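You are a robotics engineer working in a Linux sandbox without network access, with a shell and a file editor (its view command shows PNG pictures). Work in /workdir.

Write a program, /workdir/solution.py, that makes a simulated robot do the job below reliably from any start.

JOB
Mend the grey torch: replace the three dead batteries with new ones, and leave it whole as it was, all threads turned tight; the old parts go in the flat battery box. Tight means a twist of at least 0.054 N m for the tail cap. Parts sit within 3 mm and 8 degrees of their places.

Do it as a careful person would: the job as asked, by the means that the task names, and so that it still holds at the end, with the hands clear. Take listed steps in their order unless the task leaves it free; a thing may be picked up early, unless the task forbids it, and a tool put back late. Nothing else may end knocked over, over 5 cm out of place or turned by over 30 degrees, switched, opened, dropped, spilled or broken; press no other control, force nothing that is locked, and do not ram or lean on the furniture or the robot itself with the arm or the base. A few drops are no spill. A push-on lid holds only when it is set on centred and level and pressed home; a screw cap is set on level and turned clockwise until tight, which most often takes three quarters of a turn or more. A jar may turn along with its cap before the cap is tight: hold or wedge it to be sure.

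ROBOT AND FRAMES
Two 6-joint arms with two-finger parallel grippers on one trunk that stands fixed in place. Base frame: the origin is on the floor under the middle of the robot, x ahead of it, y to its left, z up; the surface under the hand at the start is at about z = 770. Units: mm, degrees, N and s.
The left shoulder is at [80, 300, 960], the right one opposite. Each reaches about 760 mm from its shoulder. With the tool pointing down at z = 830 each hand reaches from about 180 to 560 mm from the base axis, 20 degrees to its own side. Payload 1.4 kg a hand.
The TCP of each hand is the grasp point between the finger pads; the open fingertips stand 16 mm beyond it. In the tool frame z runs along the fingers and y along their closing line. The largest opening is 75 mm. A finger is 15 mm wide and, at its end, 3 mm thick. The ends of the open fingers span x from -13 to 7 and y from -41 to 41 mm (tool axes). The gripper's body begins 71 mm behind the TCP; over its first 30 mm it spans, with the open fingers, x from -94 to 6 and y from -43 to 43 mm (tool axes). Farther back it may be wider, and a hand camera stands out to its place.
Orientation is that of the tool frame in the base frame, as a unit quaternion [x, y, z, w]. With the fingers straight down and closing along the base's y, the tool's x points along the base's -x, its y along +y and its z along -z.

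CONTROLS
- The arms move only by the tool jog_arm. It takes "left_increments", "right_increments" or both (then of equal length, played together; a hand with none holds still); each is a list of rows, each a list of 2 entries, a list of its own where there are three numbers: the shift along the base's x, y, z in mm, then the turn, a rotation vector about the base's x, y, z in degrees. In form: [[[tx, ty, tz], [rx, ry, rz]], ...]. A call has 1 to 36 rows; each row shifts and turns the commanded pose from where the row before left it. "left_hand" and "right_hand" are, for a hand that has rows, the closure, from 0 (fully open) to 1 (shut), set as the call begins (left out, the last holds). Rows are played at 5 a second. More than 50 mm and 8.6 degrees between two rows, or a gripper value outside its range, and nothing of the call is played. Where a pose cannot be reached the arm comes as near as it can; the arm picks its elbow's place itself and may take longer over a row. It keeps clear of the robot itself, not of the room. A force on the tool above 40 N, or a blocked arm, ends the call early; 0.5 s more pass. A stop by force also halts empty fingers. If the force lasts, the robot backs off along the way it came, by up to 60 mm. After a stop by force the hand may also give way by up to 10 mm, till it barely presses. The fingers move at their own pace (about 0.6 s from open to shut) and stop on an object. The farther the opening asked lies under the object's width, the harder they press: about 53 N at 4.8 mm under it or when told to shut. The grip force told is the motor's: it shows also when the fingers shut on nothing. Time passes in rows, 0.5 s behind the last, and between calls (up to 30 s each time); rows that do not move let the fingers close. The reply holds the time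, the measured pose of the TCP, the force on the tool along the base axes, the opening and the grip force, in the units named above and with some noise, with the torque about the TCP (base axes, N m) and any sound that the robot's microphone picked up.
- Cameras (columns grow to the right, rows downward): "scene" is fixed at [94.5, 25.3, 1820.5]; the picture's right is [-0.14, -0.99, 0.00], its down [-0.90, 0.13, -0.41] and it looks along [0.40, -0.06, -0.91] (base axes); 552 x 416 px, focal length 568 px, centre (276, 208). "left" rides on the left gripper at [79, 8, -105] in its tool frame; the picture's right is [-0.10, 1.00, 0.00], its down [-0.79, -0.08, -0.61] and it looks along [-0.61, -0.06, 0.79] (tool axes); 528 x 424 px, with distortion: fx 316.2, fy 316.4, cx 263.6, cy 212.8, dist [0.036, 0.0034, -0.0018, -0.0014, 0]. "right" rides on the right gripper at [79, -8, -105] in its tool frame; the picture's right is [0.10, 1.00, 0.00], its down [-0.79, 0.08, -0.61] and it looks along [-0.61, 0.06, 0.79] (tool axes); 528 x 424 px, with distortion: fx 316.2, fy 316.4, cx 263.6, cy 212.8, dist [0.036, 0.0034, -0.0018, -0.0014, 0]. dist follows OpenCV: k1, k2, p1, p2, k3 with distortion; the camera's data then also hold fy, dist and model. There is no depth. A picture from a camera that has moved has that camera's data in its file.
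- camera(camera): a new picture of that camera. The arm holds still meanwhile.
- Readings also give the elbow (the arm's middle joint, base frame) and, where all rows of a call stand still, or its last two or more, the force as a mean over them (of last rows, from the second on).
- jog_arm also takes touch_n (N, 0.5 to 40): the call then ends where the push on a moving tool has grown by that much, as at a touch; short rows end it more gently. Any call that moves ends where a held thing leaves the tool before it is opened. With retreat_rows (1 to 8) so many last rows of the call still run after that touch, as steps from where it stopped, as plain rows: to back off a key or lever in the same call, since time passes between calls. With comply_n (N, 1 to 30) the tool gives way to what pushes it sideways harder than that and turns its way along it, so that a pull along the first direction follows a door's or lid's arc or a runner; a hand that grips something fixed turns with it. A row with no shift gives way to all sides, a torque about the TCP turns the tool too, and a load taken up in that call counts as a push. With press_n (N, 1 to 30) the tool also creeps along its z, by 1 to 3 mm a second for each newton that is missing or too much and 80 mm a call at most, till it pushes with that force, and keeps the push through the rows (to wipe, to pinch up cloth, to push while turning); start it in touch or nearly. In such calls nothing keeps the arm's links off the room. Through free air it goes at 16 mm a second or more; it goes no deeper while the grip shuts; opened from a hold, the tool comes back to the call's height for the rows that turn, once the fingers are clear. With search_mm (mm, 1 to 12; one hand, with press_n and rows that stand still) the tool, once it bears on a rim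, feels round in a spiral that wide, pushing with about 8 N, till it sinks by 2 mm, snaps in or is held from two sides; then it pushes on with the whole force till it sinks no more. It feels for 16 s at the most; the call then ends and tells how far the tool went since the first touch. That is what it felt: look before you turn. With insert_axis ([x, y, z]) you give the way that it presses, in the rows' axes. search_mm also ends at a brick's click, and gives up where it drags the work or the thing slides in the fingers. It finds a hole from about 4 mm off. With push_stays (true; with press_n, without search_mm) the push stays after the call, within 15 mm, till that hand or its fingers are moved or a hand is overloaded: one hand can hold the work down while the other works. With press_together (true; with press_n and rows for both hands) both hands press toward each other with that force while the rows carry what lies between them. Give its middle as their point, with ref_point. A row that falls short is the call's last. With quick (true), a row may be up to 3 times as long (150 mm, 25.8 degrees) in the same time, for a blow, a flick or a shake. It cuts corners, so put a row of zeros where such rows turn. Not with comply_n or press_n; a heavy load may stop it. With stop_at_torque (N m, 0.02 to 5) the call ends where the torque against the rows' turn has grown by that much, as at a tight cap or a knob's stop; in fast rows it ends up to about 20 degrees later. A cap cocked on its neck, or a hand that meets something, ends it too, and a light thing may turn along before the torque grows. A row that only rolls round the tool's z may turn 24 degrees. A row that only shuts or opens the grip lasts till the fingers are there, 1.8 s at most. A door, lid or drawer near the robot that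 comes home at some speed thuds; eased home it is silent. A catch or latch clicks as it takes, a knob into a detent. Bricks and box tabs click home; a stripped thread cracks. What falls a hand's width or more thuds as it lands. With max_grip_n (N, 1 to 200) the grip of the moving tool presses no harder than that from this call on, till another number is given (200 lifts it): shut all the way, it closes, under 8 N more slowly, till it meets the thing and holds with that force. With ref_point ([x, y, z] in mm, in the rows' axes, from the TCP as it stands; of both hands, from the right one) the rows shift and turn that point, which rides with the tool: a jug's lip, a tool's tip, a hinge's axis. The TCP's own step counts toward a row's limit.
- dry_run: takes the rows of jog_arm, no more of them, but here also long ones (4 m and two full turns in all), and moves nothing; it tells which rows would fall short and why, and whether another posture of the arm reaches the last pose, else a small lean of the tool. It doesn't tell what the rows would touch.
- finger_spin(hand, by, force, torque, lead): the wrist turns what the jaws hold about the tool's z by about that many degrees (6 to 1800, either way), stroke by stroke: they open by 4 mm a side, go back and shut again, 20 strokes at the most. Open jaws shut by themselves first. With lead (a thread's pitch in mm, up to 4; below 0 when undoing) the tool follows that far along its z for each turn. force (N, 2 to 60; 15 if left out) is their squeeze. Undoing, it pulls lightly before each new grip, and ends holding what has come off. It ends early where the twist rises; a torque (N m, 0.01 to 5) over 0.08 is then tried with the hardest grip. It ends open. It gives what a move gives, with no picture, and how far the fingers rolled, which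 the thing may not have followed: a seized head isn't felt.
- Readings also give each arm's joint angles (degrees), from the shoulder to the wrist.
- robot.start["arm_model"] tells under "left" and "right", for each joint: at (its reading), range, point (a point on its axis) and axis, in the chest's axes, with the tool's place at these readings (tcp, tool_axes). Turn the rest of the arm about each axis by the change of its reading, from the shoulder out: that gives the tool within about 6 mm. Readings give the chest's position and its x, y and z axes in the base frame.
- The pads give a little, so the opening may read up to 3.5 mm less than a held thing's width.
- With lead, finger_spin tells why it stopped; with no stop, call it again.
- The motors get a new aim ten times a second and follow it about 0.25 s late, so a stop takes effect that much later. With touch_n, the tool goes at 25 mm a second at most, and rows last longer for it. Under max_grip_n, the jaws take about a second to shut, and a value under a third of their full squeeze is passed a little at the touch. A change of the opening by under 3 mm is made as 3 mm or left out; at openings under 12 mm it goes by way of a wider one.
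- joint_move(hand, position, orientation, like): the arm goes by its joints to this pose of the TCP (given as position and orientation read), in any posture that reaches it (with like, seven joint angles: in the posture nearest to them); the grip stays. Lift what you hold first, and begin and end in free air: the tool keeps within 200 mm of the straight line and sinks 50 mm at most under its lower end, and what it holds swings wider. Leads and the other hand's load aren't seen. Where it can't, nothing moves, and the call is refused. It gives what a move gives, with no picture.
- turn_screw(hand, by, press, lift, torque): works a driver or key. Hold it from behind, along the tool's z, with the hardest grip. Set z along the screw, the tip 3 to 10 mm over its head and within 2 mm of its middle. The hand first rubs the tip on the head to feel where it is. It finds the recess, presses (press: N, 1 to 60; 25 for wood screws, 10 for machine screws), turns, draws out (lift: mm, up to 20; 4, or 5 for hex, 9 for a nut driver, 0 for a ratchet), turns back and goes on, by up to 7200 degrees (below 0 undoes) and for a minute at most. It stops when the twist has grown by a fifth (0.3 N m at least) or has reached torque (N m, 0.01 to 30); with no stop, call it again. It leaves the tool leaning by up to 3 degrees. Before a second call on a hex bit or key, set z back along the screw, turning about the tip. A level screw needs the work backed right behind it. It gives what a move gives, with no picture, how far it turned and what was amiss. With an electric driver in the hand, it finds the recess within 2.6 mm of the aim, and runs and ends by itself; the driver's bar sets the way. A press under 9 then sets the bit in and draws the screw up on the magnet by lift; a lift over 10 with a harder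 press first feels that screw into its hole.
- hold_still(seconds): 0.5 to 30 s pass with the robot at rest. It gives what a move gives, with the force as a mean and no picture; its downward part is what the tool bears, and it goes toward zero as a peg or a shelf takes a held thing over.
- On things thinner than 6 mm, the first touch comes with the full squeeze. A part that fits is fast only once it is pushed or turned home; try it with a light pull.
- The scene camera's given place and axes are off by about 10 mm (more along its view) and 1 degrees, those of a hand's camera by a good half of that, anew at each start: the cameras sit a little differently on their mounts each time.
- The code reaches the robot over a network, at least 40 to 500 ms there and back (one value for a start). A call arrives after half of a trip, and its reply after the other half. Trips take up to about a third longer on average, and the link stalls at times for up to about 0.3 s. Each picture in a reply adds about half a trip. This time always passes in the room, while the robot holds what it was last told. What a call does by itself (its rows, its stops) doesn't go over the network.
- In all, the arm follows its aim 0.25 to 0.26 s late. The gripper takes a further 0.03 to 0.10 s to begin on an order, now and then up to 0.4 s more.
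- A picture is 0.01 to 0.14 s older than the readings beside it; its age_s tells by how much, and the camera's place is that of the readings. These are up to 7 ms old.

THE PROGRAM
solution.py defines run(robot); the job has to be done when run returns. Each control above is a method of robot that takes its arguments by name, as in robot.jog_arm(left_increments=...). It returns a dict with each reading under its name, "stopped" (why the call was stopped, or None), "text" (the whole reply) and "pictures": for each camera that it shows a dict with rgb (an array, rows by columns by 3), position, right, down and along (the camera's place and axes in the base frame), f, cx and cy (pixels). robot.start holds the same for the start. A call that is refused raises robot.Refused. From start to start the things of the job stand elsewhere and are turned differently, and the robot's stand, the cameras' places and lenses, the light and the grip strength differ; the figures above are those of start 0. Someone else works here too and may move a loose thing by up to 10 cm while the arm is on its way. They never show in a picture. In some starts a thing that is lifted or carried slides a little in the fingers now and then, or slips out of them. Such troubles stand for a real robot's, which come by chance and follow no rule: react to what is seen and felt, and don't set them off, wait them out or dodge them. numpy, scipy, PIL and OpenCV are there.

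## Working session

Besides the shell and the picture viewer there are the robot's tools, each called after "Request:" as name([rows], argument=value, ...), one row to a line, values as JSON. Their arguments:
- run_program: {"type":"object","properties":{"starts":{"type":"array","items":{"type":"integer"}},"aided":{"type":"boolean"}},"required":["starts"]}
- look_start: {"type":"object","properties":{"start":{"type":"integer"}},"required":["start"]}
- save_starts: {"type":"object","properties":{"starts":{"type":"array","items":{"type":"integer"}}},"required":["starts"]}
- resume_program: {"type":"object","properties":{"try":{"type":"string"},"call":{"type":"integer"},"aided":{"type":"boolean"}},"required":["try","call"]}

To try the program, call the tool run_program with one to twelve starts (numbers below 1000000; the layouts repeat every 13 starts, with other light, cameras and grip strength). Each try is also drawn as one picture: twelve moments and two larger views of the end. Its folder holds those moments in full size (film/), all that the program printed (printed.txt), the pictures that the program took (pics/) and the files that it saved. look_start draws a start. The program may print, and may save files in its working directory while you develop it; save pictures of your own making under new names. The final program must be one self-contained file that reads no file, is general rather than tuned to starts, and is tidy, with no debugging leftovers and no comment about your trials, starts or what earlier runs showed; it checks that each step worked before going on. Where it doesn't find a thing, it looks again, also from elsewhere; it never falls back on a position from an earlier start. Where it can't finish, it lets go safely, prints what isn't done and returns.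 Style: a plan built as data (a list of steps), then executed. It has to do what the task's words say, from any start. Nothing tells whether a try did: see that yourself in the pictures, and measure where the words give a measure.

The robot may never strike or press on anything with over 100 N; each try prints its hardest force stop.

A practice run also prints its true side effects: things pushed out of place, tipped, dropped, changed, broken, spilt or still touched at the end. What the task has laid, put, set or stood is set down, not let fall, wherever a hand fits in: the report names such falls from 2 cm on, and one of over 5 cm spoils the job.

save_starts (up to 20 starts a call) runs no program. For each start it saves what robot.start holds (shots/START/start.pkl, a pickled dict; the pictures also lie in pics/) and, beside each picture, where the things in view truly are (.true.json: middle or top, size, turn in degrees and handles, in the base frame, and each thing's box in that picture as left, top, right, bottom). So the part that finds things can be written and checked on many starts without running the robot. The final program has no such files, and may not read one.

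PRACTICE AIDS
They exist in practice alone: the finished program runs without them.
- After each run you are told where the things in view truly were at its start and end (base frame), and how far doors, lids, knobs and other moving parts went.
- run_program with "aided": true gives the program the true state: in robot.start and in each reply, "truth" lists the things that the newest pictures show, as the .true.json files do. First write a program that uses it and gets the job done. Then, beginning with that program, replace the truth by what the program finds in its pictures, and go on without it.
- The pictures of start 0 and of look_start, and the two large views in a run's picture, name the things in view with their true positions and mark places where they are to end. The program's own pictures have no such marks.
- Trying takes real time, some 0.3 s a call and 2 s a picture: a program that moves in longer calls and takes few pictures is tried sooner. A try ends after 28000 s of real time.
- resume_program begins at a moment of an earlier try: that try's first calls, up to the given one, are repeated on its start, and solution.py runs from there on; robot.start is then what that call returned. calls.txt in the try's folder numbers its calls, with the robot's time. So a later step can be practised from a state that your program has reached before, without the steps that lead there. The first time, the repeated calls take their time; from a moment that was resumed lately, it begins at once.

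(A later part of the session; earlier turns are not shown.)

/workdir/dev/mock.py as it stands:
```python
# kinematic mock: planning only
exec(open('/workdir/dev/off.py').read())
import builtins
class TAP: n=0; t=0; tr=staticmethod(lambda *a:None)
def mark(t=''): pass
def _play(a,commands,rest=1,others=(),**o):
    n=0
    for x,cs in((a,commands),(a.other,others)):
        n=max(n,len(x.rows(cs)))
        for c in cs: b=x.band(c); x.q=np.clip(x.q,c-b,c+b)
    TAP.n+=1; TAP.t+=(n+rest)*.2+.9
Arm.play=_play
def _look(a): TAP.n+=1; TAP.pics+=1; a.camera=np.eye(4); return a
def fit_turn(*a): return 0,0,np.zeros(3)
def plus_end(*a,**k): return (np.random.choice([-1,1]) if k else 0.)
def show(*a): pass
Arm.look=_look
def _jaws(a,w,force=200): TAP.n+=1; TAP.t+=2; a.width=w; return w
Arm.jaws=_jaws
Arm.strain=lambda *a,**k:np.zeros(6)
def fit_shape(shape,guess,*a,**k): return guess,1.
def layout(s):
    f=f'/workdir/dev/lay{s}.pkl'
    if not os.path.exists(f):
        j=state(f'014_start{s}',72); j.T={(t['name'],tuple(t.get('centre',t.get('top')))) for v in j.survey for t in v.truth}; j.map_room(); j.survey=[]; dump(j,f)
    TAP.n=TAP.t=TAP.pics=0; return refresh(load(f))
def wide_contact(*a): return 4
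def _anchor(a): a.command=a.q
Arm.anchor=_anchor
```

View /workdir/v/a.png

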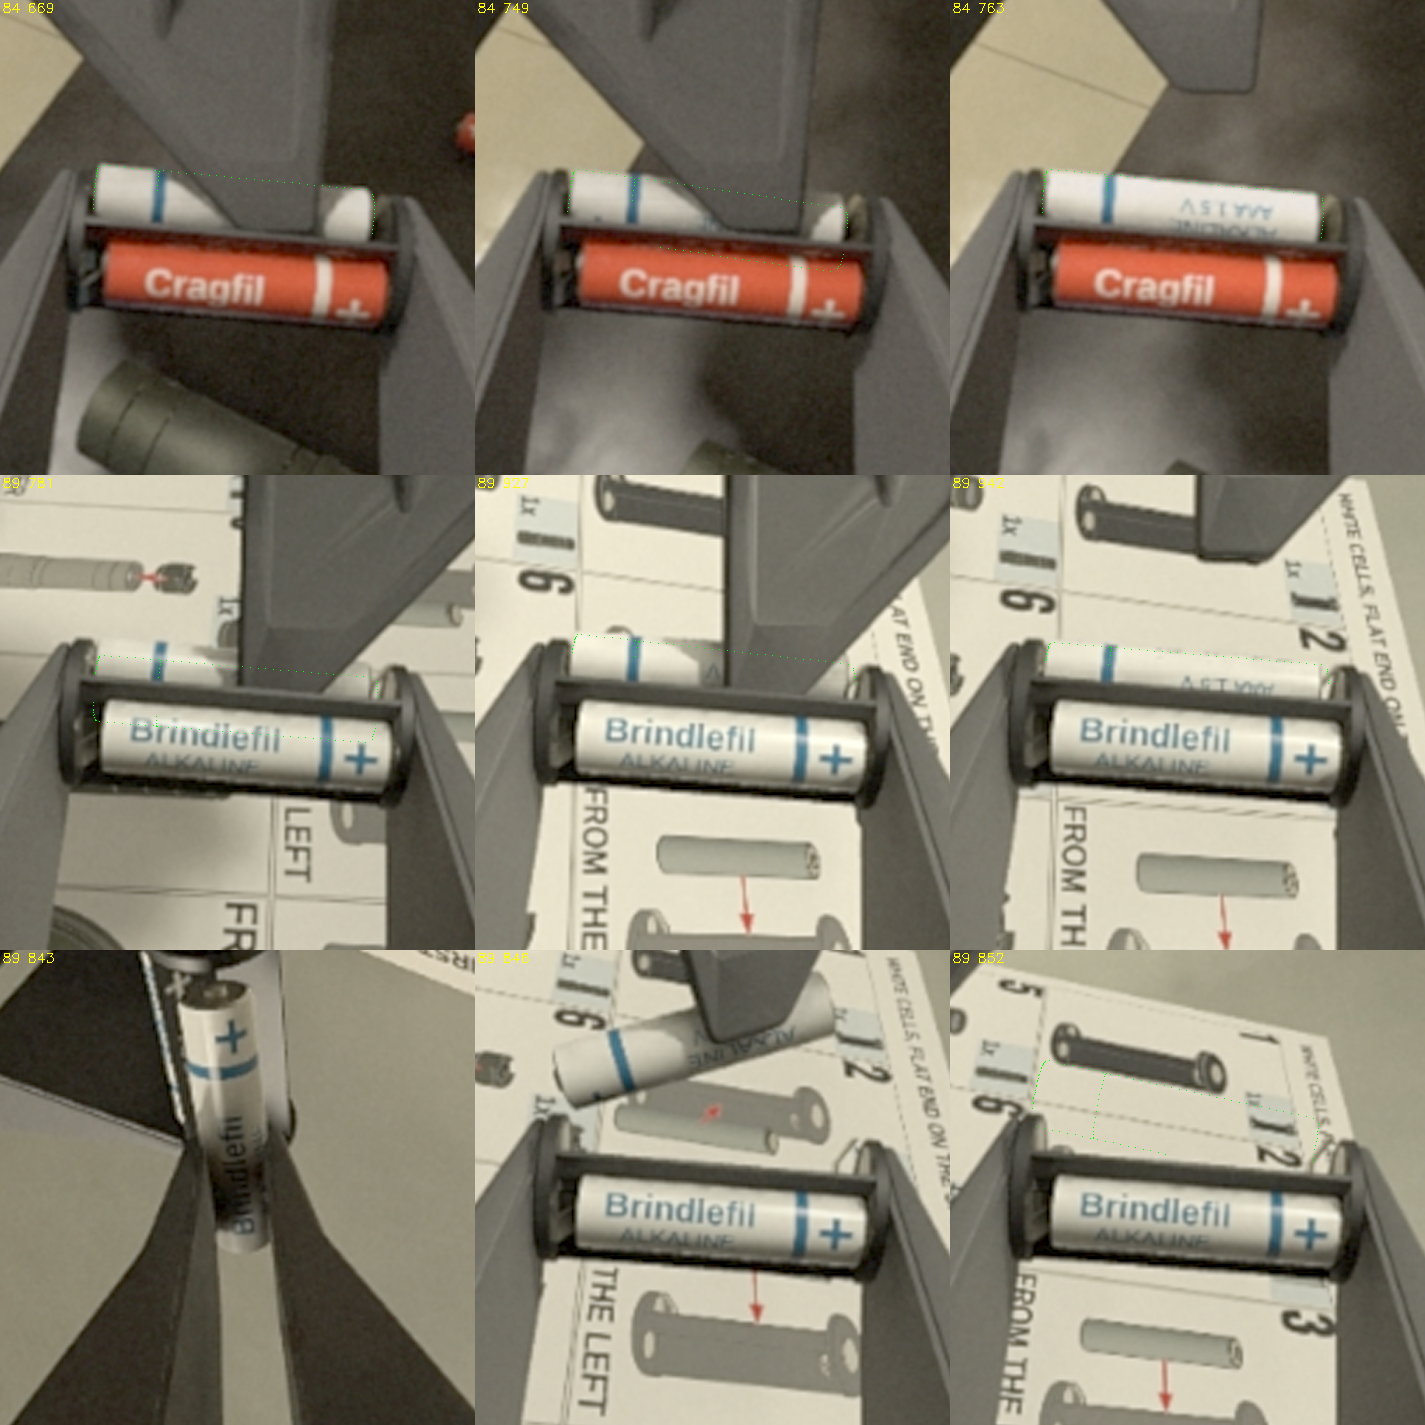

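```bash
cd /workdir; ls; wc -l src/*; diff -rq src src_051
```

```text
__pycache__
dev
fv.py
lg
mk.py
mk.sh
mont.py
pics
runs
shots
sm
solution.py
src
src_044
src_045
src_047
src_049
src_049b
src_050
src_051
start0
sv.py
v
   135 src/10_geometry.py
   305 src/20_arm.py
    89 src/30_view.py
   169 src/40_calibrate.py
   313 src/45_shapes.py
   170 src/50_room.py
   123 src/55_things.py
    87 src/60_robot.py
   149 src/62_motion.py
   379 src/64_handling.py
   613 src/70_job.py
    61 src/80_plan.py
  2593 total
Files src/45_shapes.py and src_051/45_shapes.py differ
Files src/55_things.py and src_051/55_things.py differ
Files src/62_motion.py and src_051/62_motion.py differ
Files src/64_handling.py and src_051/64_handling.py differ
Files src/70_job.py and src_051/70_job.py differ
Files src/80_plan.py and src_051/80_plan.py differ
```

```bash
cd /workdir; cat src/70_job.py
```

```text
# ---------------------------------------------------------------- the steps of the job

STROKE = 160                               # degrees by which one grip turns the cap
ON_CAP = back(BY_CAP.grip(0), MOUTH)       # the torch's pose in the hand that turns its cap
WORK_SIDE = heading(0, 22)                 # where the slot in work faces, in the right tool
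TIGHT = 0.14                               # N m of twist, well over the 0.054 that are asked
TIPPING = -44                              # degrees by which the torch is tilted to empty it
# By how much the carrier stands out of the torch when it can be gripped, and when it is clear.
HALF_OUT, CLEAR = 32, 59
# How a part is fitted by feel: one edge dips in first and finds the wall, and then the part is
# set straight under a light push. Each stage gives the push toward the wall and inward, how far
# behind the leading edge it bears, the slide and the tilt.
ENTERING = [(0, 4, 8, 0, 18), (3, 5, 8, 2, 18), (4, 6, 8, 1, 18), (3, 7, 8, 0, 13),
            (2, 7, 8, 0, 8), (2, 7, 12, 0, 4), (1, 7, 12, 0, 0), (0, 7, 12, 0, -4)]
CAPPING = [(0, 5, 0, 0, 16), (0, 11, 0, 0, 16), (3, 5, 0, 2, 16), (5, 5, 0, 2, 16),
           (6, 6, 0, 2, 16), (3, 6, 0, 0, 10), (3, 6, 0, 0, 5), (2, 6, 0, 0, 0), (0, 6, 0, 0, 0)]
SEATING = [(0, 4, 0, 0, 20), (3, 5, 0, 2, 20), (5, 5, 0, 2, 20), (7, 5, 0, 2, 20),
           (4, 7, 0, 0, 13), (3, 8, 5, 0, 7), (1, 13, 18, 0, 5), (0, 17, 20, 0, 4)]
EASING_OUT = [(0, -pull, 0, 0, dip) for pull in (5, 7, 9) for dip in (0, 2, 0, -2)]
# Where the dead cells go in the box, clear of the heap in its middle: x, y and bearing.
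BERTHS = [(-30, -6, -73), (17.5, 23.5, -3), (32.5, -6, -85)]


def standing_out(torch, distance):
    """The pose of a carrier that stands out of the torch's mouth."""
    return back(torch, CARRIER_END - MOUTH - distance)


def dipped(site, place, dip):
    """A pose near a site, with its x axis tilted inward."""
    return site @ pose(place, turn(dip * EY))


def off_slot(carrier, tool):
    """A cost for coming at the carrier other than straight at a slot."""
    return (wrap(azimuth(-(inv(carrier) @ tool)[:, :3, 2]), 120) / 10) ** 2


class Job(Body):
    """The right hand holds the work, and the left one works on it."""

    def __init__(self, robot):
        super().__init__(robot)
        left, right = self.arms
        self.torch = Thing("torch", TORCH_SHAPE, olive, right, BY_BARREL)
        self.cap = Thing("tail cap", CAP_SHAPE, olive, left, BY_CAP)
        self.paints = ["red"] * 3              # of the cells in the carrier's slots
        self.carrier = Thing("carrier", carrier_shape(self.paints), red_or_white, left, BY_WAIST)
        self.dead = [Thing("dead cell", DEAD_SHAPE, bright_red, right, grasp)
                     for grasp in (BY_NEAR_END, BY_NEAR_END, BY_FAR_END)]
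        self.fresh = [Thing("new cell", RACKED_SHAPE, white, left, BY_MIDDLE) for _ in SLOTS]
        self.seats = [twirl(slot) @ pose(SEAT * EX) for slot in SLOTS]
        self.seating = None                    # the slot being filled, and the left hand's pose there
        self.torch_place = None                # where it stood,
        self.torch_grip = BY_TAIL.grip(0.5)    # and how it was lifted

    def take_stock(self):
        self.map_room()
        views = self.scan(self.right, [420, -60]) + self.scan(self.left, [380, 220])
        self.spot_cells(views[3:])
        if not self.spot(self.torch, views):
            self.find(self.torch)
        self.things, self.torch_place = [self.torch, *self.fresh], self.torch.at

    def spot_cells(self, views):
        """Note which holes of the stand hold the new cells that have not been taken yet."""
        if not self.room.find_stand(views):
            raise Trouble("the stand with the new cells is not in sight")
        fits = [fit_shape(FILLED_HOLE, pose(hole), [3, 3, 1.5, 0, 0, 0], views)
                for hole in carry(self.room.stand, grid([-45, 0, 45], [-18, 18], [6]))]
        print("  cells", [(w[:3, 3].round(), round(float(s), 2)) for w, s in fits])  #D
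        racked = [cell for cell in self.fresh if cell.shape is RACKED_SHAPE]
        fits = sorted(fits, key=lambda fit: -fit[1])[:len(racked)]
        places = sorted((where for where, strength in fits if strength > FOUND), key=lambda a: a[1, 3])
        for cell in racked[::-1]:
            if places:
                cell.place = places.pop()
            elif cell.holder is None and cell.grasp is not None:
                cell.shape = FRESH_SHAPE
            else:
                raise Trouble("a new cell is not in the stand")

    def find(self, thing):
        if self.seating is not None and thing in self.fresh:
            return self.note_seated(thing)     # the check of its slot will tell if it is not there
        if thing.shape is RACKED_SHAPE:
            self.spot_cells(self.scan(self.left, self.room.stand[:3, 3]))
        if thing.shape is not RACKED_SHAPE:
            super().find(thing)

    def note_loose(self, part, grip):
        """Note that a part has come loose in the left hand."""
        part.place = self.left.at @ grip
        part.pass_to(self.left)
        self.things.append(part)

    def note_stowed(self, part):
        """Note that a part is no longer loose."""
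        part.pass_to(None)
        self.things.remove(part)

    def empty_hands(self):
        """Set everything down, to take it afresh, unless a cell lies loose in the carrier."""
        if self.seating is None:
            for arm in self.arms:
                self.put_down(arm)

    def take_torch(self):
        torch = self.torch
        if torch.holder is None and torch.at[2, 2] > 0.7:
            self.pick(self.left, torch, BY_TAIL)
            self.torch_place, self.torch_grip = torch.place, torch.grip
        self.hold(self.right, torch, BY_BARREL)

    def present_tail(self):
        """Hold the torch so that the left hand can turn about its axis. Returns that hand's
        pose as a function of its turn."""
        turns = grid([0, -0.5, -0.25, 0.25, 0.5]) * STROKE
        swivel, _ = self.meet(self.torch, lambda where, swivel, _: aim(where, ON_CAP, swivel + turns),
                              "turn the cap", slope=(30, 70))
        return lambda turned=0: aim(self.torch.at, ON_CAP, swivel + turned)

    def strokes(self, way):
        """Take grip after grip on the cap, and yield the path of a stroke for each.
        way is 1 to undo it and -1 to do it up."""
        self.take_torch()
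        left, hand_pose = self.left, self.present_tail()
        turns = way * np.linspace(-STROKE / 2, STROKE / 2, 25)
        left.jaws(BY_CAP.opening)
        self.close_in(left, self.torch, lambda: hand_pose(turns[0]), 0.8, (55, 20))
        for _ in range(14):
            self.grip(left, self.cap, BY_CAP)
            yield left.solve(hand_pose(turns[1:]))
            left.jaws(BY_CAP.opening)
            left.follow(left.solve(hand_pose(turns[-2::-1])), 2)
            self.measure(self.torch, left.look())
            left.settle(hand_pose(turns[0]), 1)
        raise Trouble("the tail cap turns without end")

    def comes_free(self, forces):
        """Pull the left hand straight back from the work, harder and harder, till it gives."""
        def distance():
            return carry(inv(left.at), work.at[:3, 3])[2]

        left, work, commands = self.left, self.right.load, [arm.command for arm in self.arms]
        before = distance()
        for force in forces:
            self.press(-force * left.at[:3, 2], carry(left.at, TIP * EZ))
            print("  pull", TAP.n, force, round(distance() - before, 1), left.width)  #D
            if distance() - before > 7 + force / 2:
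                self.relax()
                left.back_off(25)
                return True
        left.play(commands[:1], 2, commands[1:])
        return False

    def unscrew_cap(self):
        left = self.left
        for path in self.strokes(1):
            left.follow(path, 2)
            if self.comes_free((5, 9)):
                break
        self.torch.shape, self.torch.spills = BODY_SHAPE, True
        self.note_loose(self.cap, BY_CAP.grip(0))
        left.back_off(30)

    def park_cap(self):
        self.put_down(self.left, lambda where: (450 - where[:, 1, 3]) / 200)

    def take_out_carrier(self):
        """Let the carrier slide half out, against the left hand's shut fingers, and take it."""
        def waist(where, swivel, out):
            return aim(standing_out(where, out), BY_WAIST.grip(0), swivel)

        left, torch, carrier = self.left, self.torch, self.carrier
        self.put_down(left)
        self.hold(self.right, torch, BY_BARREL)
        swivel, _ = self.meet(
            torch, lambda where, swivel, _: [waist(where, swivel, out) for out in (CLEAR, HALF_OUT)],
            "take out the carrier", slope=(3, 6), tilts=(0, TIPPING))
        left.jaws(BY_WAIST.opening)
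        self.close_in(left, torch, lambda: waist(torch.at, swivel, CLEAR), 1)
        left.jaws(11)
        self.tilt_together(torch.at, TIPPING)
        left.jaws(BY_WAIST.opening)
        self.measure(torch, left.look())
        left.go(waist(torch.at, swivel, HALF_OUT), 1, pace=6)
        left.look()  #D
        self.grip(left, carrier, BY_WAIST)
        self.draw_out(BY_WAIST.grip(0))
        self.note_loose(carrier, BY_WAIST.grip(0))
        torch.spills = False
        self.check_grip(left)

    def draw_out(self, grip):
        """Draw the carrier the rest of the way out of the torch, by feel where it binds."""
        left, torch = self.left, self.torch
        site = inv(torch.at) @ left.at @ grip
        for _ in range(4):
            left.go(back(torch.at @ site, HALF_OUT - CLEAR - 15) @ inv(grip), pace=4)
            print("  drawn", TAP.n, self.place_in(site, grip).round(1))  #D
            if self.place_in(site, grip)[2] > CLEAR - HALF_OUT:
                return
            self.relax()
            self.feel_in(site, grip, EASING_OUT)
        self.let_go(left)
        raise Trouble("the carrier binds in the torch")

    # -- the cells

    def present_slot(self, paint):
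        """Hold the carrier by its ends, with a slot that has such a cell to the work side."""
        def askew(grip):
            return np.array([angle((grip @ self.seats[slot])[..., :3, 0], WORK_SIDE)
                             for slot in slots])

        def cost(where, tool):
            return (askew(inv(tool) @ where).min(0) / 15) ** 2

        slots = [slot for slot, each in enumerate(self.paints) if each == paint]
        for _ in range(4):
            if self.carrier.holder is None:
                self.hold(self.left, self.carrier, BY_WAIST)
            self.hold(self.right, self.carrier, BY_ENDS, cost)
            self.check_grip(self.right)
            print("  askew", askew(self.carrier.grip))  #D
            if askew(self.carrier.grip).min() < (21 if paint else 30):
                return slots[askew(self.carrier.grip).argmin()]
            self.hold(self.left, self.carrier, FOR_TURNING, off_slot)
        raise Trouble("the carrier does not turn the right way")

    def note_slot(self, slot, paint):
        self.paints[slot] = paint
        self.carrier.shape = carrier_shape(self.paints)

    def slot_down(self, slot):
        """A cost for holding the carrier so that a loose cell would roll out of a slot."""
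        def cost(where, _):
            up, aside, _ = (where @ self.seats[slot])[:, 2, :3].T
            return 10 * np.maximum(0.2 + 0.55 * np.abs(aside) - up, 0)

        return cost

    def push(self, force):
        """Press the left fingertips straight ahead, against the work."""
        self.press(force * self.left.at[:3, 2], carry(self.left.at, TIP * EZ))

    def pull_cell(self, cell):
        def poses(where, _, share):
            return [where @ seat @ inv(facing(FROM_SLOT.grip(share)))]

        left, carrier, slot = self.left, self.carrier, self.present_slot("red")
        seat = self.seats[slot]
        choice = self.meet(carrier, poses, "pull a cell", self.slot_down(slot))
        left.jaws(FROM_SLOT.opening + 12)
        view = self.close_in(left, carrier, lambda: back(poses(carrier.at, *choice)[0], 9), 1, (45, 0))
        side_view, own_seat = self.right.look(), self.right.at @ carrier.grip @ seat
        plus = plus_end(carrier.at @ seat, view) + plus_end(own_seat, side_view, in_slot=True)
        if abs(plus) < 0.2:
            raise Trouble("it cannot be seen which way round a dead cell lies")
        if plus < 0:
            self.seats[slot] = seat @ END_OVER_END
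        left.jaws(FROM_SLOT.opening)
        left.go(poses(carrier.at, *choice)[0], 1, pace=3)
        self.right.look()  #D
        self.push(4)
        self.grip(left, cell, FROM_SLOT)
        self.right.look()  #D
        grip = inv(left.at) @ carrier.at @ self.seats[slot]
        if not self.comes_free((7, 10, 13, 16, 20, 25)):
            raise Trouble("a dead cell sticks in the carrier")
        self.note_loose(cell, grip)
        self.note_slot(slot, None)
        self.check_grip(left)

    def fetch_cell(self, cell):
        if cell.shape is RACKED_SHAPE:
            self.pick(self.left, cell, BY_TOP)
            cell.shape = FRESH_SHAPE
        self.put_down(self.left)

    def lean_along(self, path, force, point):
        """Move the left hand while a point in its frame keeps pushing on the work."""
        left = self.left
        left.play([command + left.strain(q, force, carry(left.forward(q), point))
                   for command, q in zip(left.leading(path), path)], 2)

    def touch_down(self, site, edge, across, dip):
        """Lower an edge of the left hand's load, a pose in its tool, onto a site, a pose on the
        right hand's load. Their z axes point outward, and their x axes to the wall."""
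        for _ in range(4):
            for height, within in (4, 0.8), (-1, None):
                goal = dipped(self.right.load.at @ site, [across, 0, height], dip)
                self.left.go(goal @ inv(edge), within, pace=3)
            print("  down", TAP.n, self.place_in(site, edge).round(1))  #D
            if norm((self.place_in(site, edge)[:2] - [across, 0]) / [2.5, 1.5]) < 1:
                return

    def feel_in(self, site, edge, stages):
        """Work an edge into a site. It ends early where nothing holds against the push."""
        left, work, place = self.left, self.right.load, self.place_in(site, edge)
        for aside, inward, behind, slide, dip in stages:
            force, point = (work.at @ site)[:3, :3] @ [aside, 0, -inward], carry(edge, -behind * EX)
            self.press(force, carry(left.at, point), 2)
            last, place = place, self.place_in(site, edge)
            if norm(place - last) > 14 or norm(place) > 26:
                print("  ran", TAP.n, aside, inward, place.round(1))  #D
                return self.relax()
            goal = dipped(work.at @ site, place + slide * EX, dip) @ inv(edge)
            self.lean_along(left.line([goal], 1.5), force, point)
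            print("  feel", TAP.n, aside, inward, gap(inv(work.at @ site) @ left.at @ edge, np.eye(4)).round(1), norm(left.force).round(), norm(self.right.force).round())  #D
            if inward != 5 or aside == 7: self.right.look()  #D

    def place_in(self, site, edge):
        return (inv(self.right.load.at @ site) @ self.left.at @ edge)[:3, 3]

    def withdraw(self, site, edge):
        """Take the left hand's load straight out of a site."""
        self.relax()
        outward = (self.right.load.at @ site)[:3, 2]
        self.left.go(moved(self.left.at, (20 - self.place_in(site, edge)[2]) * outward), pace=5)

    def stands_proud(self, slot):
        """By how much each end of a new cell stands out of its seat; infinite if it is not seen."""
        view = self.right.look()
        if self.paints[slot]:
            self.measure(self.carrier, view, needed=False)
        carrier = self.right.at @ self.carrier.grip
        seat = carrier @ self.seats[slot]
        view.hands, view.loads = [], [(carrier_shape([None] * 3), carrier)]
        where, strength = fit_shape(FRESH_SHAPE, seat @ pose([1, 0, SPRUNG]),
                                    [3, 0.5, 1.5, 0.5, 6, 0], [view], seat)
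        print("  proud", TAP.n, carry(inv(seat) @ where, [-20 * EZ, 20 * EZ]).ravel().round(1), round(strength, 2), [t["now"] for t in TAP.things if "contact spring" in t["name"]])  #D
        ends = carry(inv(seat) @ where, [-20 * EZ, 20 * EZ])[:, 0]
        if ends.max() < -3.3 or plus_end(where, view, in_slot=True) < max(0.08, 0.85 - strength):
            return np.full(2, np.inf)
        return ends

    def seat_cell(self, cell):
        """Dip a cell's plus end into the slot, slide it up to the contact, and press the other
        end down the spring. The fingers let go only when the spring holds it."""
        def poses(where, *_):
            return [dipped(where @ site, place, dip) @ inv(facing(cell.grip) @ PLUS_FACE)
                    for place, dip in (([-5, 0, 15], 20), ([-5, 0, 3], 20), ([0, 0, 0], 0))]

        left, carrier, slot = self.left, self.carrier, self.present_slot(None)
        site = back(self.seats[slot], -SPRUNG) @ PLUS_FACE
        self.hold(left, cell, BY_MIDDLE)
        self.check_grip(left)
        self.meet(carrier, poses, "put in a cell", self.slot_down(slot))
        self.close_in(left, carrier, lambda: poses(carrier.at)[0], 2, (35, 0))
        if plus_end(cell.at, self.measure_both(PLUS_FACE[:3, 3], site[:3, 3])) < -0.2:
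            cell.grip = cell.sighted = cell.grip @ END_OVER_END
            self.put_down(left)
            raise Trouble("a new cell lay the other way round")
        for tool, within in zip(poses(carrier.at), (1.2, 0.8)):
            left.go(tool, within, pace=3)
        self.right.look(), left.look()  #D
        edge = facing(cell.grip) @ PLUS_FACE
        self.seating = slot, inv(self.right.at) @ poses(carrier.at)[2]
        self.feel_in(site, edge, SEATING)
        self.relax()
        if self.stands_proud(slot).max() > 6.2:
            self.withdraw(site, edge)
            if self.place_in(site, edge)[2] < 13:
                self.comes_free((7, 12, 17))
            self.seating = None
            self.put_down(left)
            raise Trouble("a new cell does not go into its slot")
        self.seating = slot, inv(self.right.at) @ left.at
        self.note_seated(cell)
        left.jaws(FROM_SLOT.opening)
        left.back_off(14)

    def note_seated(self, cell):
        self.note_stowed(cell)
        self.note_slot(self.seating[0], "white")

    def put_in_cell(self, cell):
        """Seat a new cell, and press it home with the shut fingers where they let go of it."""
        if cell in self.things:
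            self.seat_cell(cell)
        left, (slot, tool), along = self.left, self.seating, 0
        left.jaws(4)
        for force in 17, 20, 24:
            goal = moved(self.right.at @ tool, along * (self.carrier.at @ self.seats[slot])[:3, 2])
            left.go(back(goal, 12), 0.8, pace=4)
            left.look()  #D
            for share in 0.2, 0.5, 1:
                if carry(inv(self.right.at @ tool), left.at[:3, 3])[2] < 6:
                    self.push(share * force)
                    print("  push", TAP.n, share * force, carry(inv(self.right.at @ tool), left.at[:3, 3]).round(1))  #D
            self.right.look()  #D
            self.relax()
            left.back_off(16)
            minus, plus = self.stands_proud(slot)
            if max(minus, plus) < 1.5:
                self.seating = None
                return
            along = 14 if plus > minus else -5
        if np.isfinite(plus):
            raise Trouble("a new cell stands out of its slot")
        self.seating = None
        self.note_slot(slot, None)
        self.things.append(cell)
        raise Lost(cell)

    # -- putting the torch together

    def insert_carrier(self):
        """Work the carrier's front end into the torch, and let it slide down from there. It is
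        tilted toward one finger, as it would swivel between them the other way."""
        def sideways(share):
            return facing(carrier.grip) @ twirl(np.where(share < 0.5, -90, 90))

        def mouth(where, swivel, share):
            return aim(back(where, -MOUTH), carrier.grip, swivel) @ sideways(share)

        def poses(where, swivel, share):
            return [dipped(mouth(where, swivel, share), place, dip) @ inv(sideways(share) @ FRONT_RIM)
                    for place, dip in (([8, 0, 12], 18), ([8, 0, -2], 18), ([12, 0, -25], 0))]

        left, torch, carrier = self.left, self.torch, self.carrier
        self.hold(left, carrier, BY_WAIST, off_slot)
        self.hold(self.right, torch, BY_BARREL)
        self.check_grip(left)
        swivel, share = self.meet(torch, poses, "put in the carrier", slope=(42, 65))
        self.close_in(left, torch, lambda: poses(torch.at, swivel, share)[0], 2, (40, 0))
        self.measure_both(-CARRIER_END * EZ, MOUTH * EZ)
        site, edge = inv(torch.at) @ mouth(torch.at, swivel, share), sideways(share) @ FRONT_RIM
        self.touch_down(site, edge, 8, 18)
        for stages in ENTERING, ENTERING[3:]:
            self.feel_in(site, edge, stages)
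            self.relax()
            place = self.place_in(site, edge)
            print("  sunk", TAP.n, place.round(1)), self.right.look(), TAP.rel("battery carrier")  #D
            astray = norm(place[:2] - [12, 0]) > 7
            if astray or place[2] < -14:
                break
        if astray or place[2] > -14:
            self.withdraw(site, edge)
            self.put_down(left)
            raise Trouble("the carrier does not go into the torch")
        self.note_stowed(carrier)
        torch.spills = True
        left.jaws(BY_WAIST.opening)
        left.back_off(45)

    def put_carrier_back(self):
        """Insert the carrier, and see that its tail end shows in the torch's mouth."""
        def contact(arm, reach):
            view = arm.look()
            self.measure(torch, view, needed=False)
            print("  contact", TAP.n, wide_contact(back(torch.at, -MOUTH - 3), view, reach)), TAP.rel("battery carrier")  #D
            return wide_contact(back(torch.at, -MOUTH - 3), view, reach)

        def poses(where, swivel, _):
            return [back(aim(where, ON_CAP, swivel), 30)]

        torch = self.torch
        if self.carrier in self.things:
            self.insert_carrier()
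        self.hold(self.right, torch, BY_BARREL)
        if contact(self.right, 4) > 0.12:
            return
        choice = self.meet(torch, poses, "look into the torch", slope=(35, 65))
        self.travel(self.left, poses(torch.at, *choice)[0])
        if contact(self.left, 12) < 0.12:
            self.find(self.carrier)
            self.things.append(self.carrier)
            torch.spills = False
            raise Trouble("the carrier has fallen beside the torch")

    def start_thread(self):
        """Dip the cap's lip into the mouth, slide it up to the wall, level the cap and turn it,
        all under a push against the carrier's spring."""
        def mouth():
            return frame(carry(torch.at, MOUTH * EZ), torch.at[:3, 2], hand_pose(STROKE / 2)[:3, 0])

        left, torch, cap = self.left, self.torch, self.cap
        self.hold(self.right, torch, BY_BARREL)
        self.hold(left, cap, BY_CAP)
        hand_pose = self.present_tail()
        self.check_grip(left)
        lip = frame(cap.grip[:3, 3], cap.grip[:3, 2], EX) @ pose(SPIGOT)
        self.close_in(left, torch, lambda: dipped(mouth(), [9, 0, 10], 16) @ inv(lip), 2, (30, 0))
        self.measure_both(SPIGOT * EZ, MOUTH * EZ)
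        site = inv(torch.at) @ mouth()
        self.touch_down(site, lip, 9, 16)
        self.feel_in(site, lip, CAPPING)
        self.right.look(), TAP.rel("tail cap")  #D
        for _ in range(4):
            print("  lip", TAP.n, self.place_in(site, cap.grip @ pose(SPIGOT * EZ)).round(1))  #D
            if norm(self.place_in(site, cap.grip @ pose(SPIGOT * EZ))) > 10:
                self.withdraw(site, lip)
                raise Trouble("the tail cap has slid off the torch's mouth")
            turns = twirl(np.linspace(0, -STROKE / 4, 8)[1:])
            self.lean_along(left.solve(left.at @ cap.grip @ turns @ inv(cap.grip)),
                            -6 * torch.at[:3, 2], cap.grip[:3, 3])
        self.right.look(), TAP.rel("tail cap")  #D
        if self.comes_free((0, 5, 9)):
            raise Trouble("the thread of the tail cap does not catch")
        self.note_stowed(cap)
        torch.shape, torch.spills = TORCH_SHAPE, False
        self.let_go(left)

    def turn_tight(self):
        """Do the cap up till both wrists feel its twist rise. Returns how far it has turned."""
        left, right, twists = self.left, self.right, []
        for path in self.strokes(-1):
            for part in np.split(path, 8):
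                left.follow(part, 2)
                twists.append((right.moment - left.moment) @ left.at[:3, 2] / 2)
                if twists[-1] > min(np.median(twists), 0.15) + TIGHT:
                    print("  twists", np.array(twists))  #D
                    self.let_go(left)
                    return len(twists) * STROKE / 8

    def screw_cap(self):
        just_set_on = self.cap in self.things
        if just_set_on:
            self.start_thread()
        if self.turn_tight() < STROKE and just_set_on:
            self.unscrew_cap()
            raise Trouble("the tail cap sat askew")

    def take_tail(self):
        """Have the left hand hold the torch in the way in which it lifted it."""
        def as_before(where, tool):
            return angle((inv(tool) @ where)[:, :3, 2], self.torch_grip[:3, 2]) / 4

        self.torch.taker, self.torch.usual = self.left, BY_TAIL
        self.hold(self.left, self.torch, BY_TAIL, as_before)
        self.check_grip(self.left)

    def hold_torch_aside(self):
        """Let the torch hang from the left hand, so that its weight does not swivel it."""
        def tool(x, y, z, swivel):
            return aim(placed(x, y, z, 0, 90), self.torch.grip, swivel)

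        def lay_out(x, y, z, swivel):
            goal = tool(x, y, z, swivel)
            return self.room.peril(goal[:, :3, 3]) + (400 - y) / 50, [{self.left: goal}]

        self.take_tail()
        choice = self.choose([(220, 440), (200, 400), (870, 920), (-180, 180)], lay_out, None, None,
                             "hold the torch aside")
        self.travel(self.left, tool(*choice))

    def stand_torch(self):
        self.take_tail()
        self.put_down(self.left, lambda where: norm(where[:, :2, 3] - self.torch_place[:2, 3]) / 3)

    # -- clearing away

    def find_box(self):
        places = [] if self.room.box is None else [self.room.box[:2, 3]]
        for place in places + [(520, -150), (540, -330)]:
            if self.room.find_box(self.scan(self.right, place)):
                return
        raise Trouble("the flat battery box is not in sight")

    def box_cell(self, cell, berth):
        """Lay a dead cell in the box, as low down as the fingers fit in."""
        def tool(aside, height, dip, swivel):
            grip = cell.grip if cell.grip[0, 2] > 0 else cell.grip @ END_OVER_END
            lying = placed(*berth[:2], height, berth[2], dip) @ pose(np.multiply.outer(aside, EX))
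            return self.room.box @ aim(lying, grip, swivel)

        def lay_out(aside, height, dip, swivel):
            goal = tool(aside, height, dip, swivel)
            balls = np.vstack([finger_balls(10), place_balls(cell.grip, cell.shape.balls)])
            to_heap, to_walls = room_in_box(place_balls(inv(self.room.box) @ goal, balls))
            drop = height - HEAP[0][2, 3]
            cramped = (np.maximum(12 - to_heap, 0) / 3) ** 2 + (np.maximum(3 - to_walls, 0) / 1.5) ** 2
            margin = np.minimum(*(right.margin(right.inverse(raised(goal, up))) for up in (0, 45)))
            return (cramped + (drop / 20) ** 4 + shortfall(drop - 0.37 * np.abs(dip), 2, 4)
                    + shortfall(margin, 7, 14)), [{right: raised(goal, 45)}]

        right = self.right
        self.hold(right, cell, cell.usual)
        self.check_grip(right)
        choice = self.choose([(-5, 5), (-30, 0), (-35, 35), (-50, 50)], lay_out, None, None,
                             "reach into the box")
        print("  room", np.round(room_in_box(place_balls(inv(self.room.box) @ tool(*choice), np.vstack([finger_balls(10), place_balls(cell.grip, cell.shape.balls)]))), 1))  #D
        self.make_way(self.left, raised(tool(*choice), 45))
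        self.travel(right, raised(tool(*choice), 45))
        for rise, within in (32, 3), (20, 1.2):
            view = right.look()
            self.measure(cell, view, needed=False)
            where, strength = fit_shape(BOX_SHAPE, self.room.box, [4, 4, 1, 0.3, 0.3, 2], [view])
            print("  box", TAP.n, gap(where, self.room.box).round(1), strength)  #D
            if strength < FOUND:
                self.find_box()
                raise Trouble("the flat battery box was not where it should be")
            self.room.box = where
            right.settle(raised(tool(*choice), (right.at - tool(*choice))[2, 3]), within)
            right.go(raised(tool(*choice), rise), pace=3)
        way_out = right.solve(raised(tool(*choice), np.arange(5, 46, 5)))
        self.note_stowed(cell)
        for rise in 12, 6, 0:
            right.go_on(raised(tool(*choice), rise))
        right.look()  #D
        right.jaws(12.7)
        right.follow(way_out, 2)
        right.look(), TAP.tr("dead battery", "flat battery box")  #D

    def clear_hands(self):
        for arm in self.arms:
            self.put_down(arm)
            self.travel(arm, arm.forward(HOME))
            arm.jaws(75)
```

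```bash
cd /workdir; cat src/80_plan.py; cat dev/harness.py | head -150; cat mk.py
```

```text
# ---------------------------------------------------------------- the plan

def make_plan(job):
    """The steps: what each is called, what it does and, for those that must not be done
    twice, how to tell that it is done although it ended in trouble."""
    def loose(thing, wanted=True):
        return lambda: (thing in job.things) == wanted

    plan = [("calibrate the arms", job.calibrate, None),
            ("find the torch and the new cells", job.take_stock, None),
            ("take the torch", job.take_torch, None),
            ("unscrew the tail cap", job.unscrew_cap, loose(job.cap)),
            ("set the tail cap aside", job.park_cap, None),
            ("take out the carrier", job.take_out_carrier, loose(job.carrier))]
    for number, (dead, fresh) in enumerate(zip(job.dead, job.fresh), 1):
        plan += [(f"pull out dead cell {number}", partial(job.pull_cell, dead), loose(dead)),
                 (f"lay dead cell {number} aside", partial(job.put_down, job.left), None),
                 (f"fetch new cell {number}", partial(job.fetch_cell, fresh), None),
                 (f"put in new cell {number}", partial(job.put_in_cell, fresh), None)]
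    plan += [("put the carrier back", job.put_carrier_back, None),
             ("screw the tail cap tight", job.screw_cap, None),
             ("free the right hand", job.hold_torch_aside, None),
             ("find the flat battery box", job.find_box, None)]
    for number, (dead, berth) in enumerate(zip(job.dead, BERTHS), 1):
        plan += [(f"box dead cell {number}", partial(job.box_cell, dead, berth), loose(dead, False))]
    return plan + [("stand the torch up in its place", job.stand_torch, None),
                   ("take the hands clear", job.clear_hands, None)]


def carry_out(job, name, action, is_done):
    """Try a step again and again, and sort things out in between. Tells whether it worked."""
    trouble, job.squeeze = None, 0
    for attempt in range(9):
        try:
            if trouble is not None:
                job.recover(trouble)
            if is_done is None or not is_done():
                if attempt in (3, 6):
                    job.empty_hands()
                action()
            mark(name)  #D
            return True
        except (Trouble, ValueError) as error:
            trouble = error
            print(f"{name}: {trouble}")
            print("  TROUBLE", TAP.n, [f.name for f in traceback.extract_tb(error.__traceback__)])  #D
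    return False


def run(robot):
    job = Job(robot)
    plan = make_plan(job)
    while plan and carry_out(job, *plan[0]):
        plan.pop(0)
    if plan:
        job.missing.clear()
        carry_out(job, "let go", job.clear_hands, None)
        print("Not done:", "; ".join(name for name, _, _ in plan))
    else:
        print("The torch is mended, and its dead cells are in the flat battery box.")
# ---- development harness
import pickle,time,os,traceback
np.set_printoptions(precision=2,suppress=True,linewidth=200)
LIMIT=[3000]
class Tap:
    def __init__(s,robot,n=0): s.rb=robot; s.Refused=getattr(robot,'Refused',ZeroDivisionError); s.start=robot.start; s.n=n; s.log=[]; s.things=robot.start.get('truth',[]); s.truth={t['name']:t for t in s.things}; s.t=0
    def __getattr__(s,name):
        def f(**kw):
            if s.t>LIMIT[0]: raise SystemError('time limit')
            r=getattr(s.rb,name)(**kw); s.n+=1; s.t=r.get('time',s.t)
            if r.get('truth'): s.things=r['truth']; s.truth.update({t['name']:t for t in s.things})
            extra=[l for l in r['text'].split('\n') if not l.startswith(('time','left_','right_','chest','taken','left joints allow','right joints allow','head pan','stops so far'))]
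            if r['stopped'] or extra: print('  !',s.n,name,r['stopped'],[e[:150] for e in extra])
            s.log.append((s.n,name,kw,{k:v for k,v in r.items() if k not in('pictures','truth')})); return r
        return f
    def tr(s,*names):
        for t in s.things:
            if t['name'] in names: print('    T',t['name'],t.get('centre',t.get('top')),'yaw',t.get('yaw'),'tilt',t.get('tilt'),t.get('foot_top_z',''),t.get('now',''))
    def rel(s,name):
        T={t['name']:t for t in s.things}
        try: print('    T rel',name,(np.subtract(T[name]['centre'],T['torch']['centre'])@frame([0,0,0],-np.array(T['grey torch zoom head']['axis']),EZ)[:3,:3]).round(1))
        except KeyError: pass
    def phase(s,where): return true_phase(s.things,where)
def true_phase(things,where):
    c=[t['centre'] for t in things if t['name']=='battery carrier']
    if not c: return None
    v=[(np.subtract(t['centre'],c[0]),t['name']) for t in things if 'centre' in t]
    v=[x@where[:3,:3] for x,n in v if n.endswith('battery') and norm(x)<8.3 or n.endswith('contact spring') and norm(x)<30]
    return round(float(np.degrees(np.angle(np.exp(3j*np.radians(azimuth(np.array(v)))).sum()))/3)) if v else None
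def _vget(v): return {k:x for k,x in v.__dict__.items() if k not in('colour','tone','grey','free')}|{'_free':np.packbits(v.free>0)}
def _vset(v,d):
    if isinstance(d.get('hands'),dict): d['hands']=list(d['hands'].values())
    v.loads=[]; v.__dict__.update(d); v.free=np.unpackbits(v.__dict__.pop('_free')).reshape(v.rgb.shape[:2])
View.__getstate__,View.__setstate__=_vget,_vset
import types,copyreg
class Pk(pickle.Pickler):
    def persistent_id(s,o):
        if isinstance(o,Tap): return 'TAP'
        if isinstance(o,(Grasp,Shape)):
            for k,x in list(globals().items()):
                if x is o and k.isupper(): return k
        if isinstance(o,(type,types.FunctionType)) and globals().get(o.__name__) is o and o.__module__==Tap.__module__: return o.__name__
class Up(pickle.Unpickler):
    def persistent_load(s,p): return globals().get(p)
def dump(o,f):
    with open(f,'wb') as h: Pk(h).dump(o)
def load(f): return Up(open(f,'rb')).load()
VIEWS={}; _look=Arm.look
def look(a,*p,**k):
    v=_look(a,*p,**k); v.n=TAP.n; v.truth=TAP.things; v.tag='/'.join(f.name for f in traceback.extract_stack()[-5:-1]); VIEWS[v.n]=v; flush(7); return v
def flush(keep):
    with open('views.pkl','ab') as h:
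        while len(VIEWS)>keep: n=min(VIEWS); Pk(h).dump({n:VIEWS.pop(n)})
Arm.look=look
_fit=fit_shape
def fit_shape(shape,guess,spread,views,about=None):
    r=_fit(shape,guess,spread,views,about)
    views[-1].__dict__.setdefault('fits',[]).append((shape,guess,*r)); return r
def explain(s,lay_out,v,width,touched):
    c,ms=lay_out(*np.array([v],float).T); print('    cost',np.round(c,2),np.round(v,1))
    for m in ms:
        q={a:a.inverse(t) for a,t in m.items()}
        print('     ',[(a.side,x[0].round(),a.margin(x)[0].round()) for a,x in q.items()],'room',s.clearance(q,width,touched).round(1))
def mark(tag=''):
    import resource
    if JOB.things: JOB.survey=[]
    if tag!='end': JOB.last_step=tag
    dump(JOB,f'state_{TAP.n}.pkl'); print(f'== mark {TAP.n} t={TAP.t:.0f} {tag}',time.strftime('%H:%M'),resource.getrusage(0).ru_maxrss//1024,'MB')
def whole(j,until=None):
    plan=make_plan(j); names=[p[0] for p in plan]; last=getattr(j,'last_step',None)
    for st in plan[names.index(last)+1 if last in names else 0:]:
        if not carry_out(j,*st): print('FAILED',st[0]); return
        if st[0]==until or os.path.exists('/workdir/STOP'): return
def refresh(J):
    C=globals().get('Job',Body); fresh=C.__new__(C); J.__class__=C
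    class R0: start=pickle.load(open('/workdir/shots/1/start.pkl','rb'))
    fresh.__init__(R0)
    for o,f in zip([J]+J.arms,[fresh]+fresh.arms):
        o.__dict__.pop('band',0)
        for k,x in f.__dict__.items(): o.__dict__.setdefault(k,x)
    for k,x in J.__dict__.items():
        for t in (x if isinstance(x,list) else [x]):
            if isinstance(t,Thing):
                if hasattr(t,'taker'): t.taker=getattr(J,t.taker.side)
                t.__dict__.setdefault('sighted',t.grip)
                for kk,xx in fresh.cap.__dict__.items(): t.__dict__.setdefault(kk,xx)
    for a in J.arms: a.twists[:,:3,:3]=np.cross(np.eye(3),a.axes[:,None]); a.twists[:,:3,3]=np.cross(a.pivots,a.axes)
    J.carrier.shape=carrier_shape(J.paints)
    J.left.other,J.right.other=J.right,J.left; return J
def dev(robot,main,resume):
    global TAP,JOB
    TAP=Tap(robot,resume[1] if resume else 0); import sys; out=sys.stdout; sys.stdout=open('log.txt','w',buffering=1)
    if resume: JOB=refresh(load(f'/workdir/runs/{resume[0]}/state_{resume[1]}.pkl'))
    else: JOB=globals().get('Job',Body)(TAP)
    try: main(JOB)
    except Exception: print(traceback.format_exc()); print(traceback.format_exc()[-200:],file=out)
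    finally: mark('end'); flush(0); dump(TAP.log,'log.pkl'); sys.stdout=out
def show(a,tag=''): print(tag,'#',TAP.n,a.side,a.at[:3,3],'q',a.q.round(1),'F',a.force,'M',a.moment,'w',a.width)
ASLANT=BY_NEAR_END; Block=Tub
#!/usr/bin/env python3
# mk.py [dev/eN.py [try call]] ; no args = final
import sys,glob,re
s=''.join(open(f).read() for f in sorted(glob.glob('/workdir/src/*.py')))
if len(sys.argv)==1: s=''.join(l for l in s.splitlines(True) if not l.rstrip().endswith('#D')).rstrip()+'\n'
else:
    r=(sys.argv[2],int(sys.argv[3])) if len(sys.argv)>2 else None
    s+=open('/workdir/dev/harness.py').read()+open(sys.argv[1]).read()+f'\ndef run(robot): dev(robot,main,{r})\n'
import symtable,builtins
def walk(t):
    yield t
    for c in t.get_children(): yield from walk(c)
top=symtable.symtable(s,'solution.py','exec'); known={x.get_name() for x in top.get_symbols() if x.is_assigned() or x.is_imported() or x.is_namespace()}|set(dir(builtins))|({'TAP','JOB','WHY'} if len(sys.argv)>1 else set())
bad={x.get_name() for t in walk(top) for x in t.get_symbols() if x.is_global() and x.is_referenced()}-known
if bad: print('UNDEFINED',bad)
compile(s,'solution.py','exec'); open('/workdir/solution.py','w').write(s)
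```

```bash
cd /workdir; (time python3 dev/t16.py 0 1 2 3 4 5 > /tmp/m1.txt 2>&1) 2>/tmp/t1.txt & (python3 dev/t16.py 6 7 9 10 11 > /tmp/m2.txt 2>&1); wait; tail -n 30 /tmp/m1.txt /tmp/m2.txt /tmp/t1.txt | cut -c1-200
```

```text
==> /tmp/m1.txt <==
--- 0 324.0
30.5 1093 601 194 torch off [-0. -1.  3.]
--- 1 228.0
32.1 1069 595 194 torch off [-0.  1.  3.]
--- 2 176.0
31.5 1090 593 194 torch off [-0. -0.  3.]
--- 3 228.0
34.2 1082 603 194 torch off [-1.  0.  3.]
--- 4 228.0
29.6 1056 594 194 torch off [0. 0. 3.]
--- 5 280.0
30.9 1086 598 194 torch off [-1.  0.  3.]

==> /tmp/m2.txt <==
--- 6 228.0
35.8 1150 631 203 torch off [-0.  0.  3.]
--- 7 176.0
34.1 1080 598 194 torch off [0. 1. 3.]
--- 9 176.0
30.6 1078 594 194 torch off [-1. -1.  3.]
--- 10 284.0
33.0 1095 598 194 torch off [ 0. -0.  3.]
--- 11 176.0
29.7 1066 594 194 torch off [-1. -0.  3.]

==> /tmp/t1.txt <==

real	3m9.279s
user	3m1.262s
sys	0m5.374s
```

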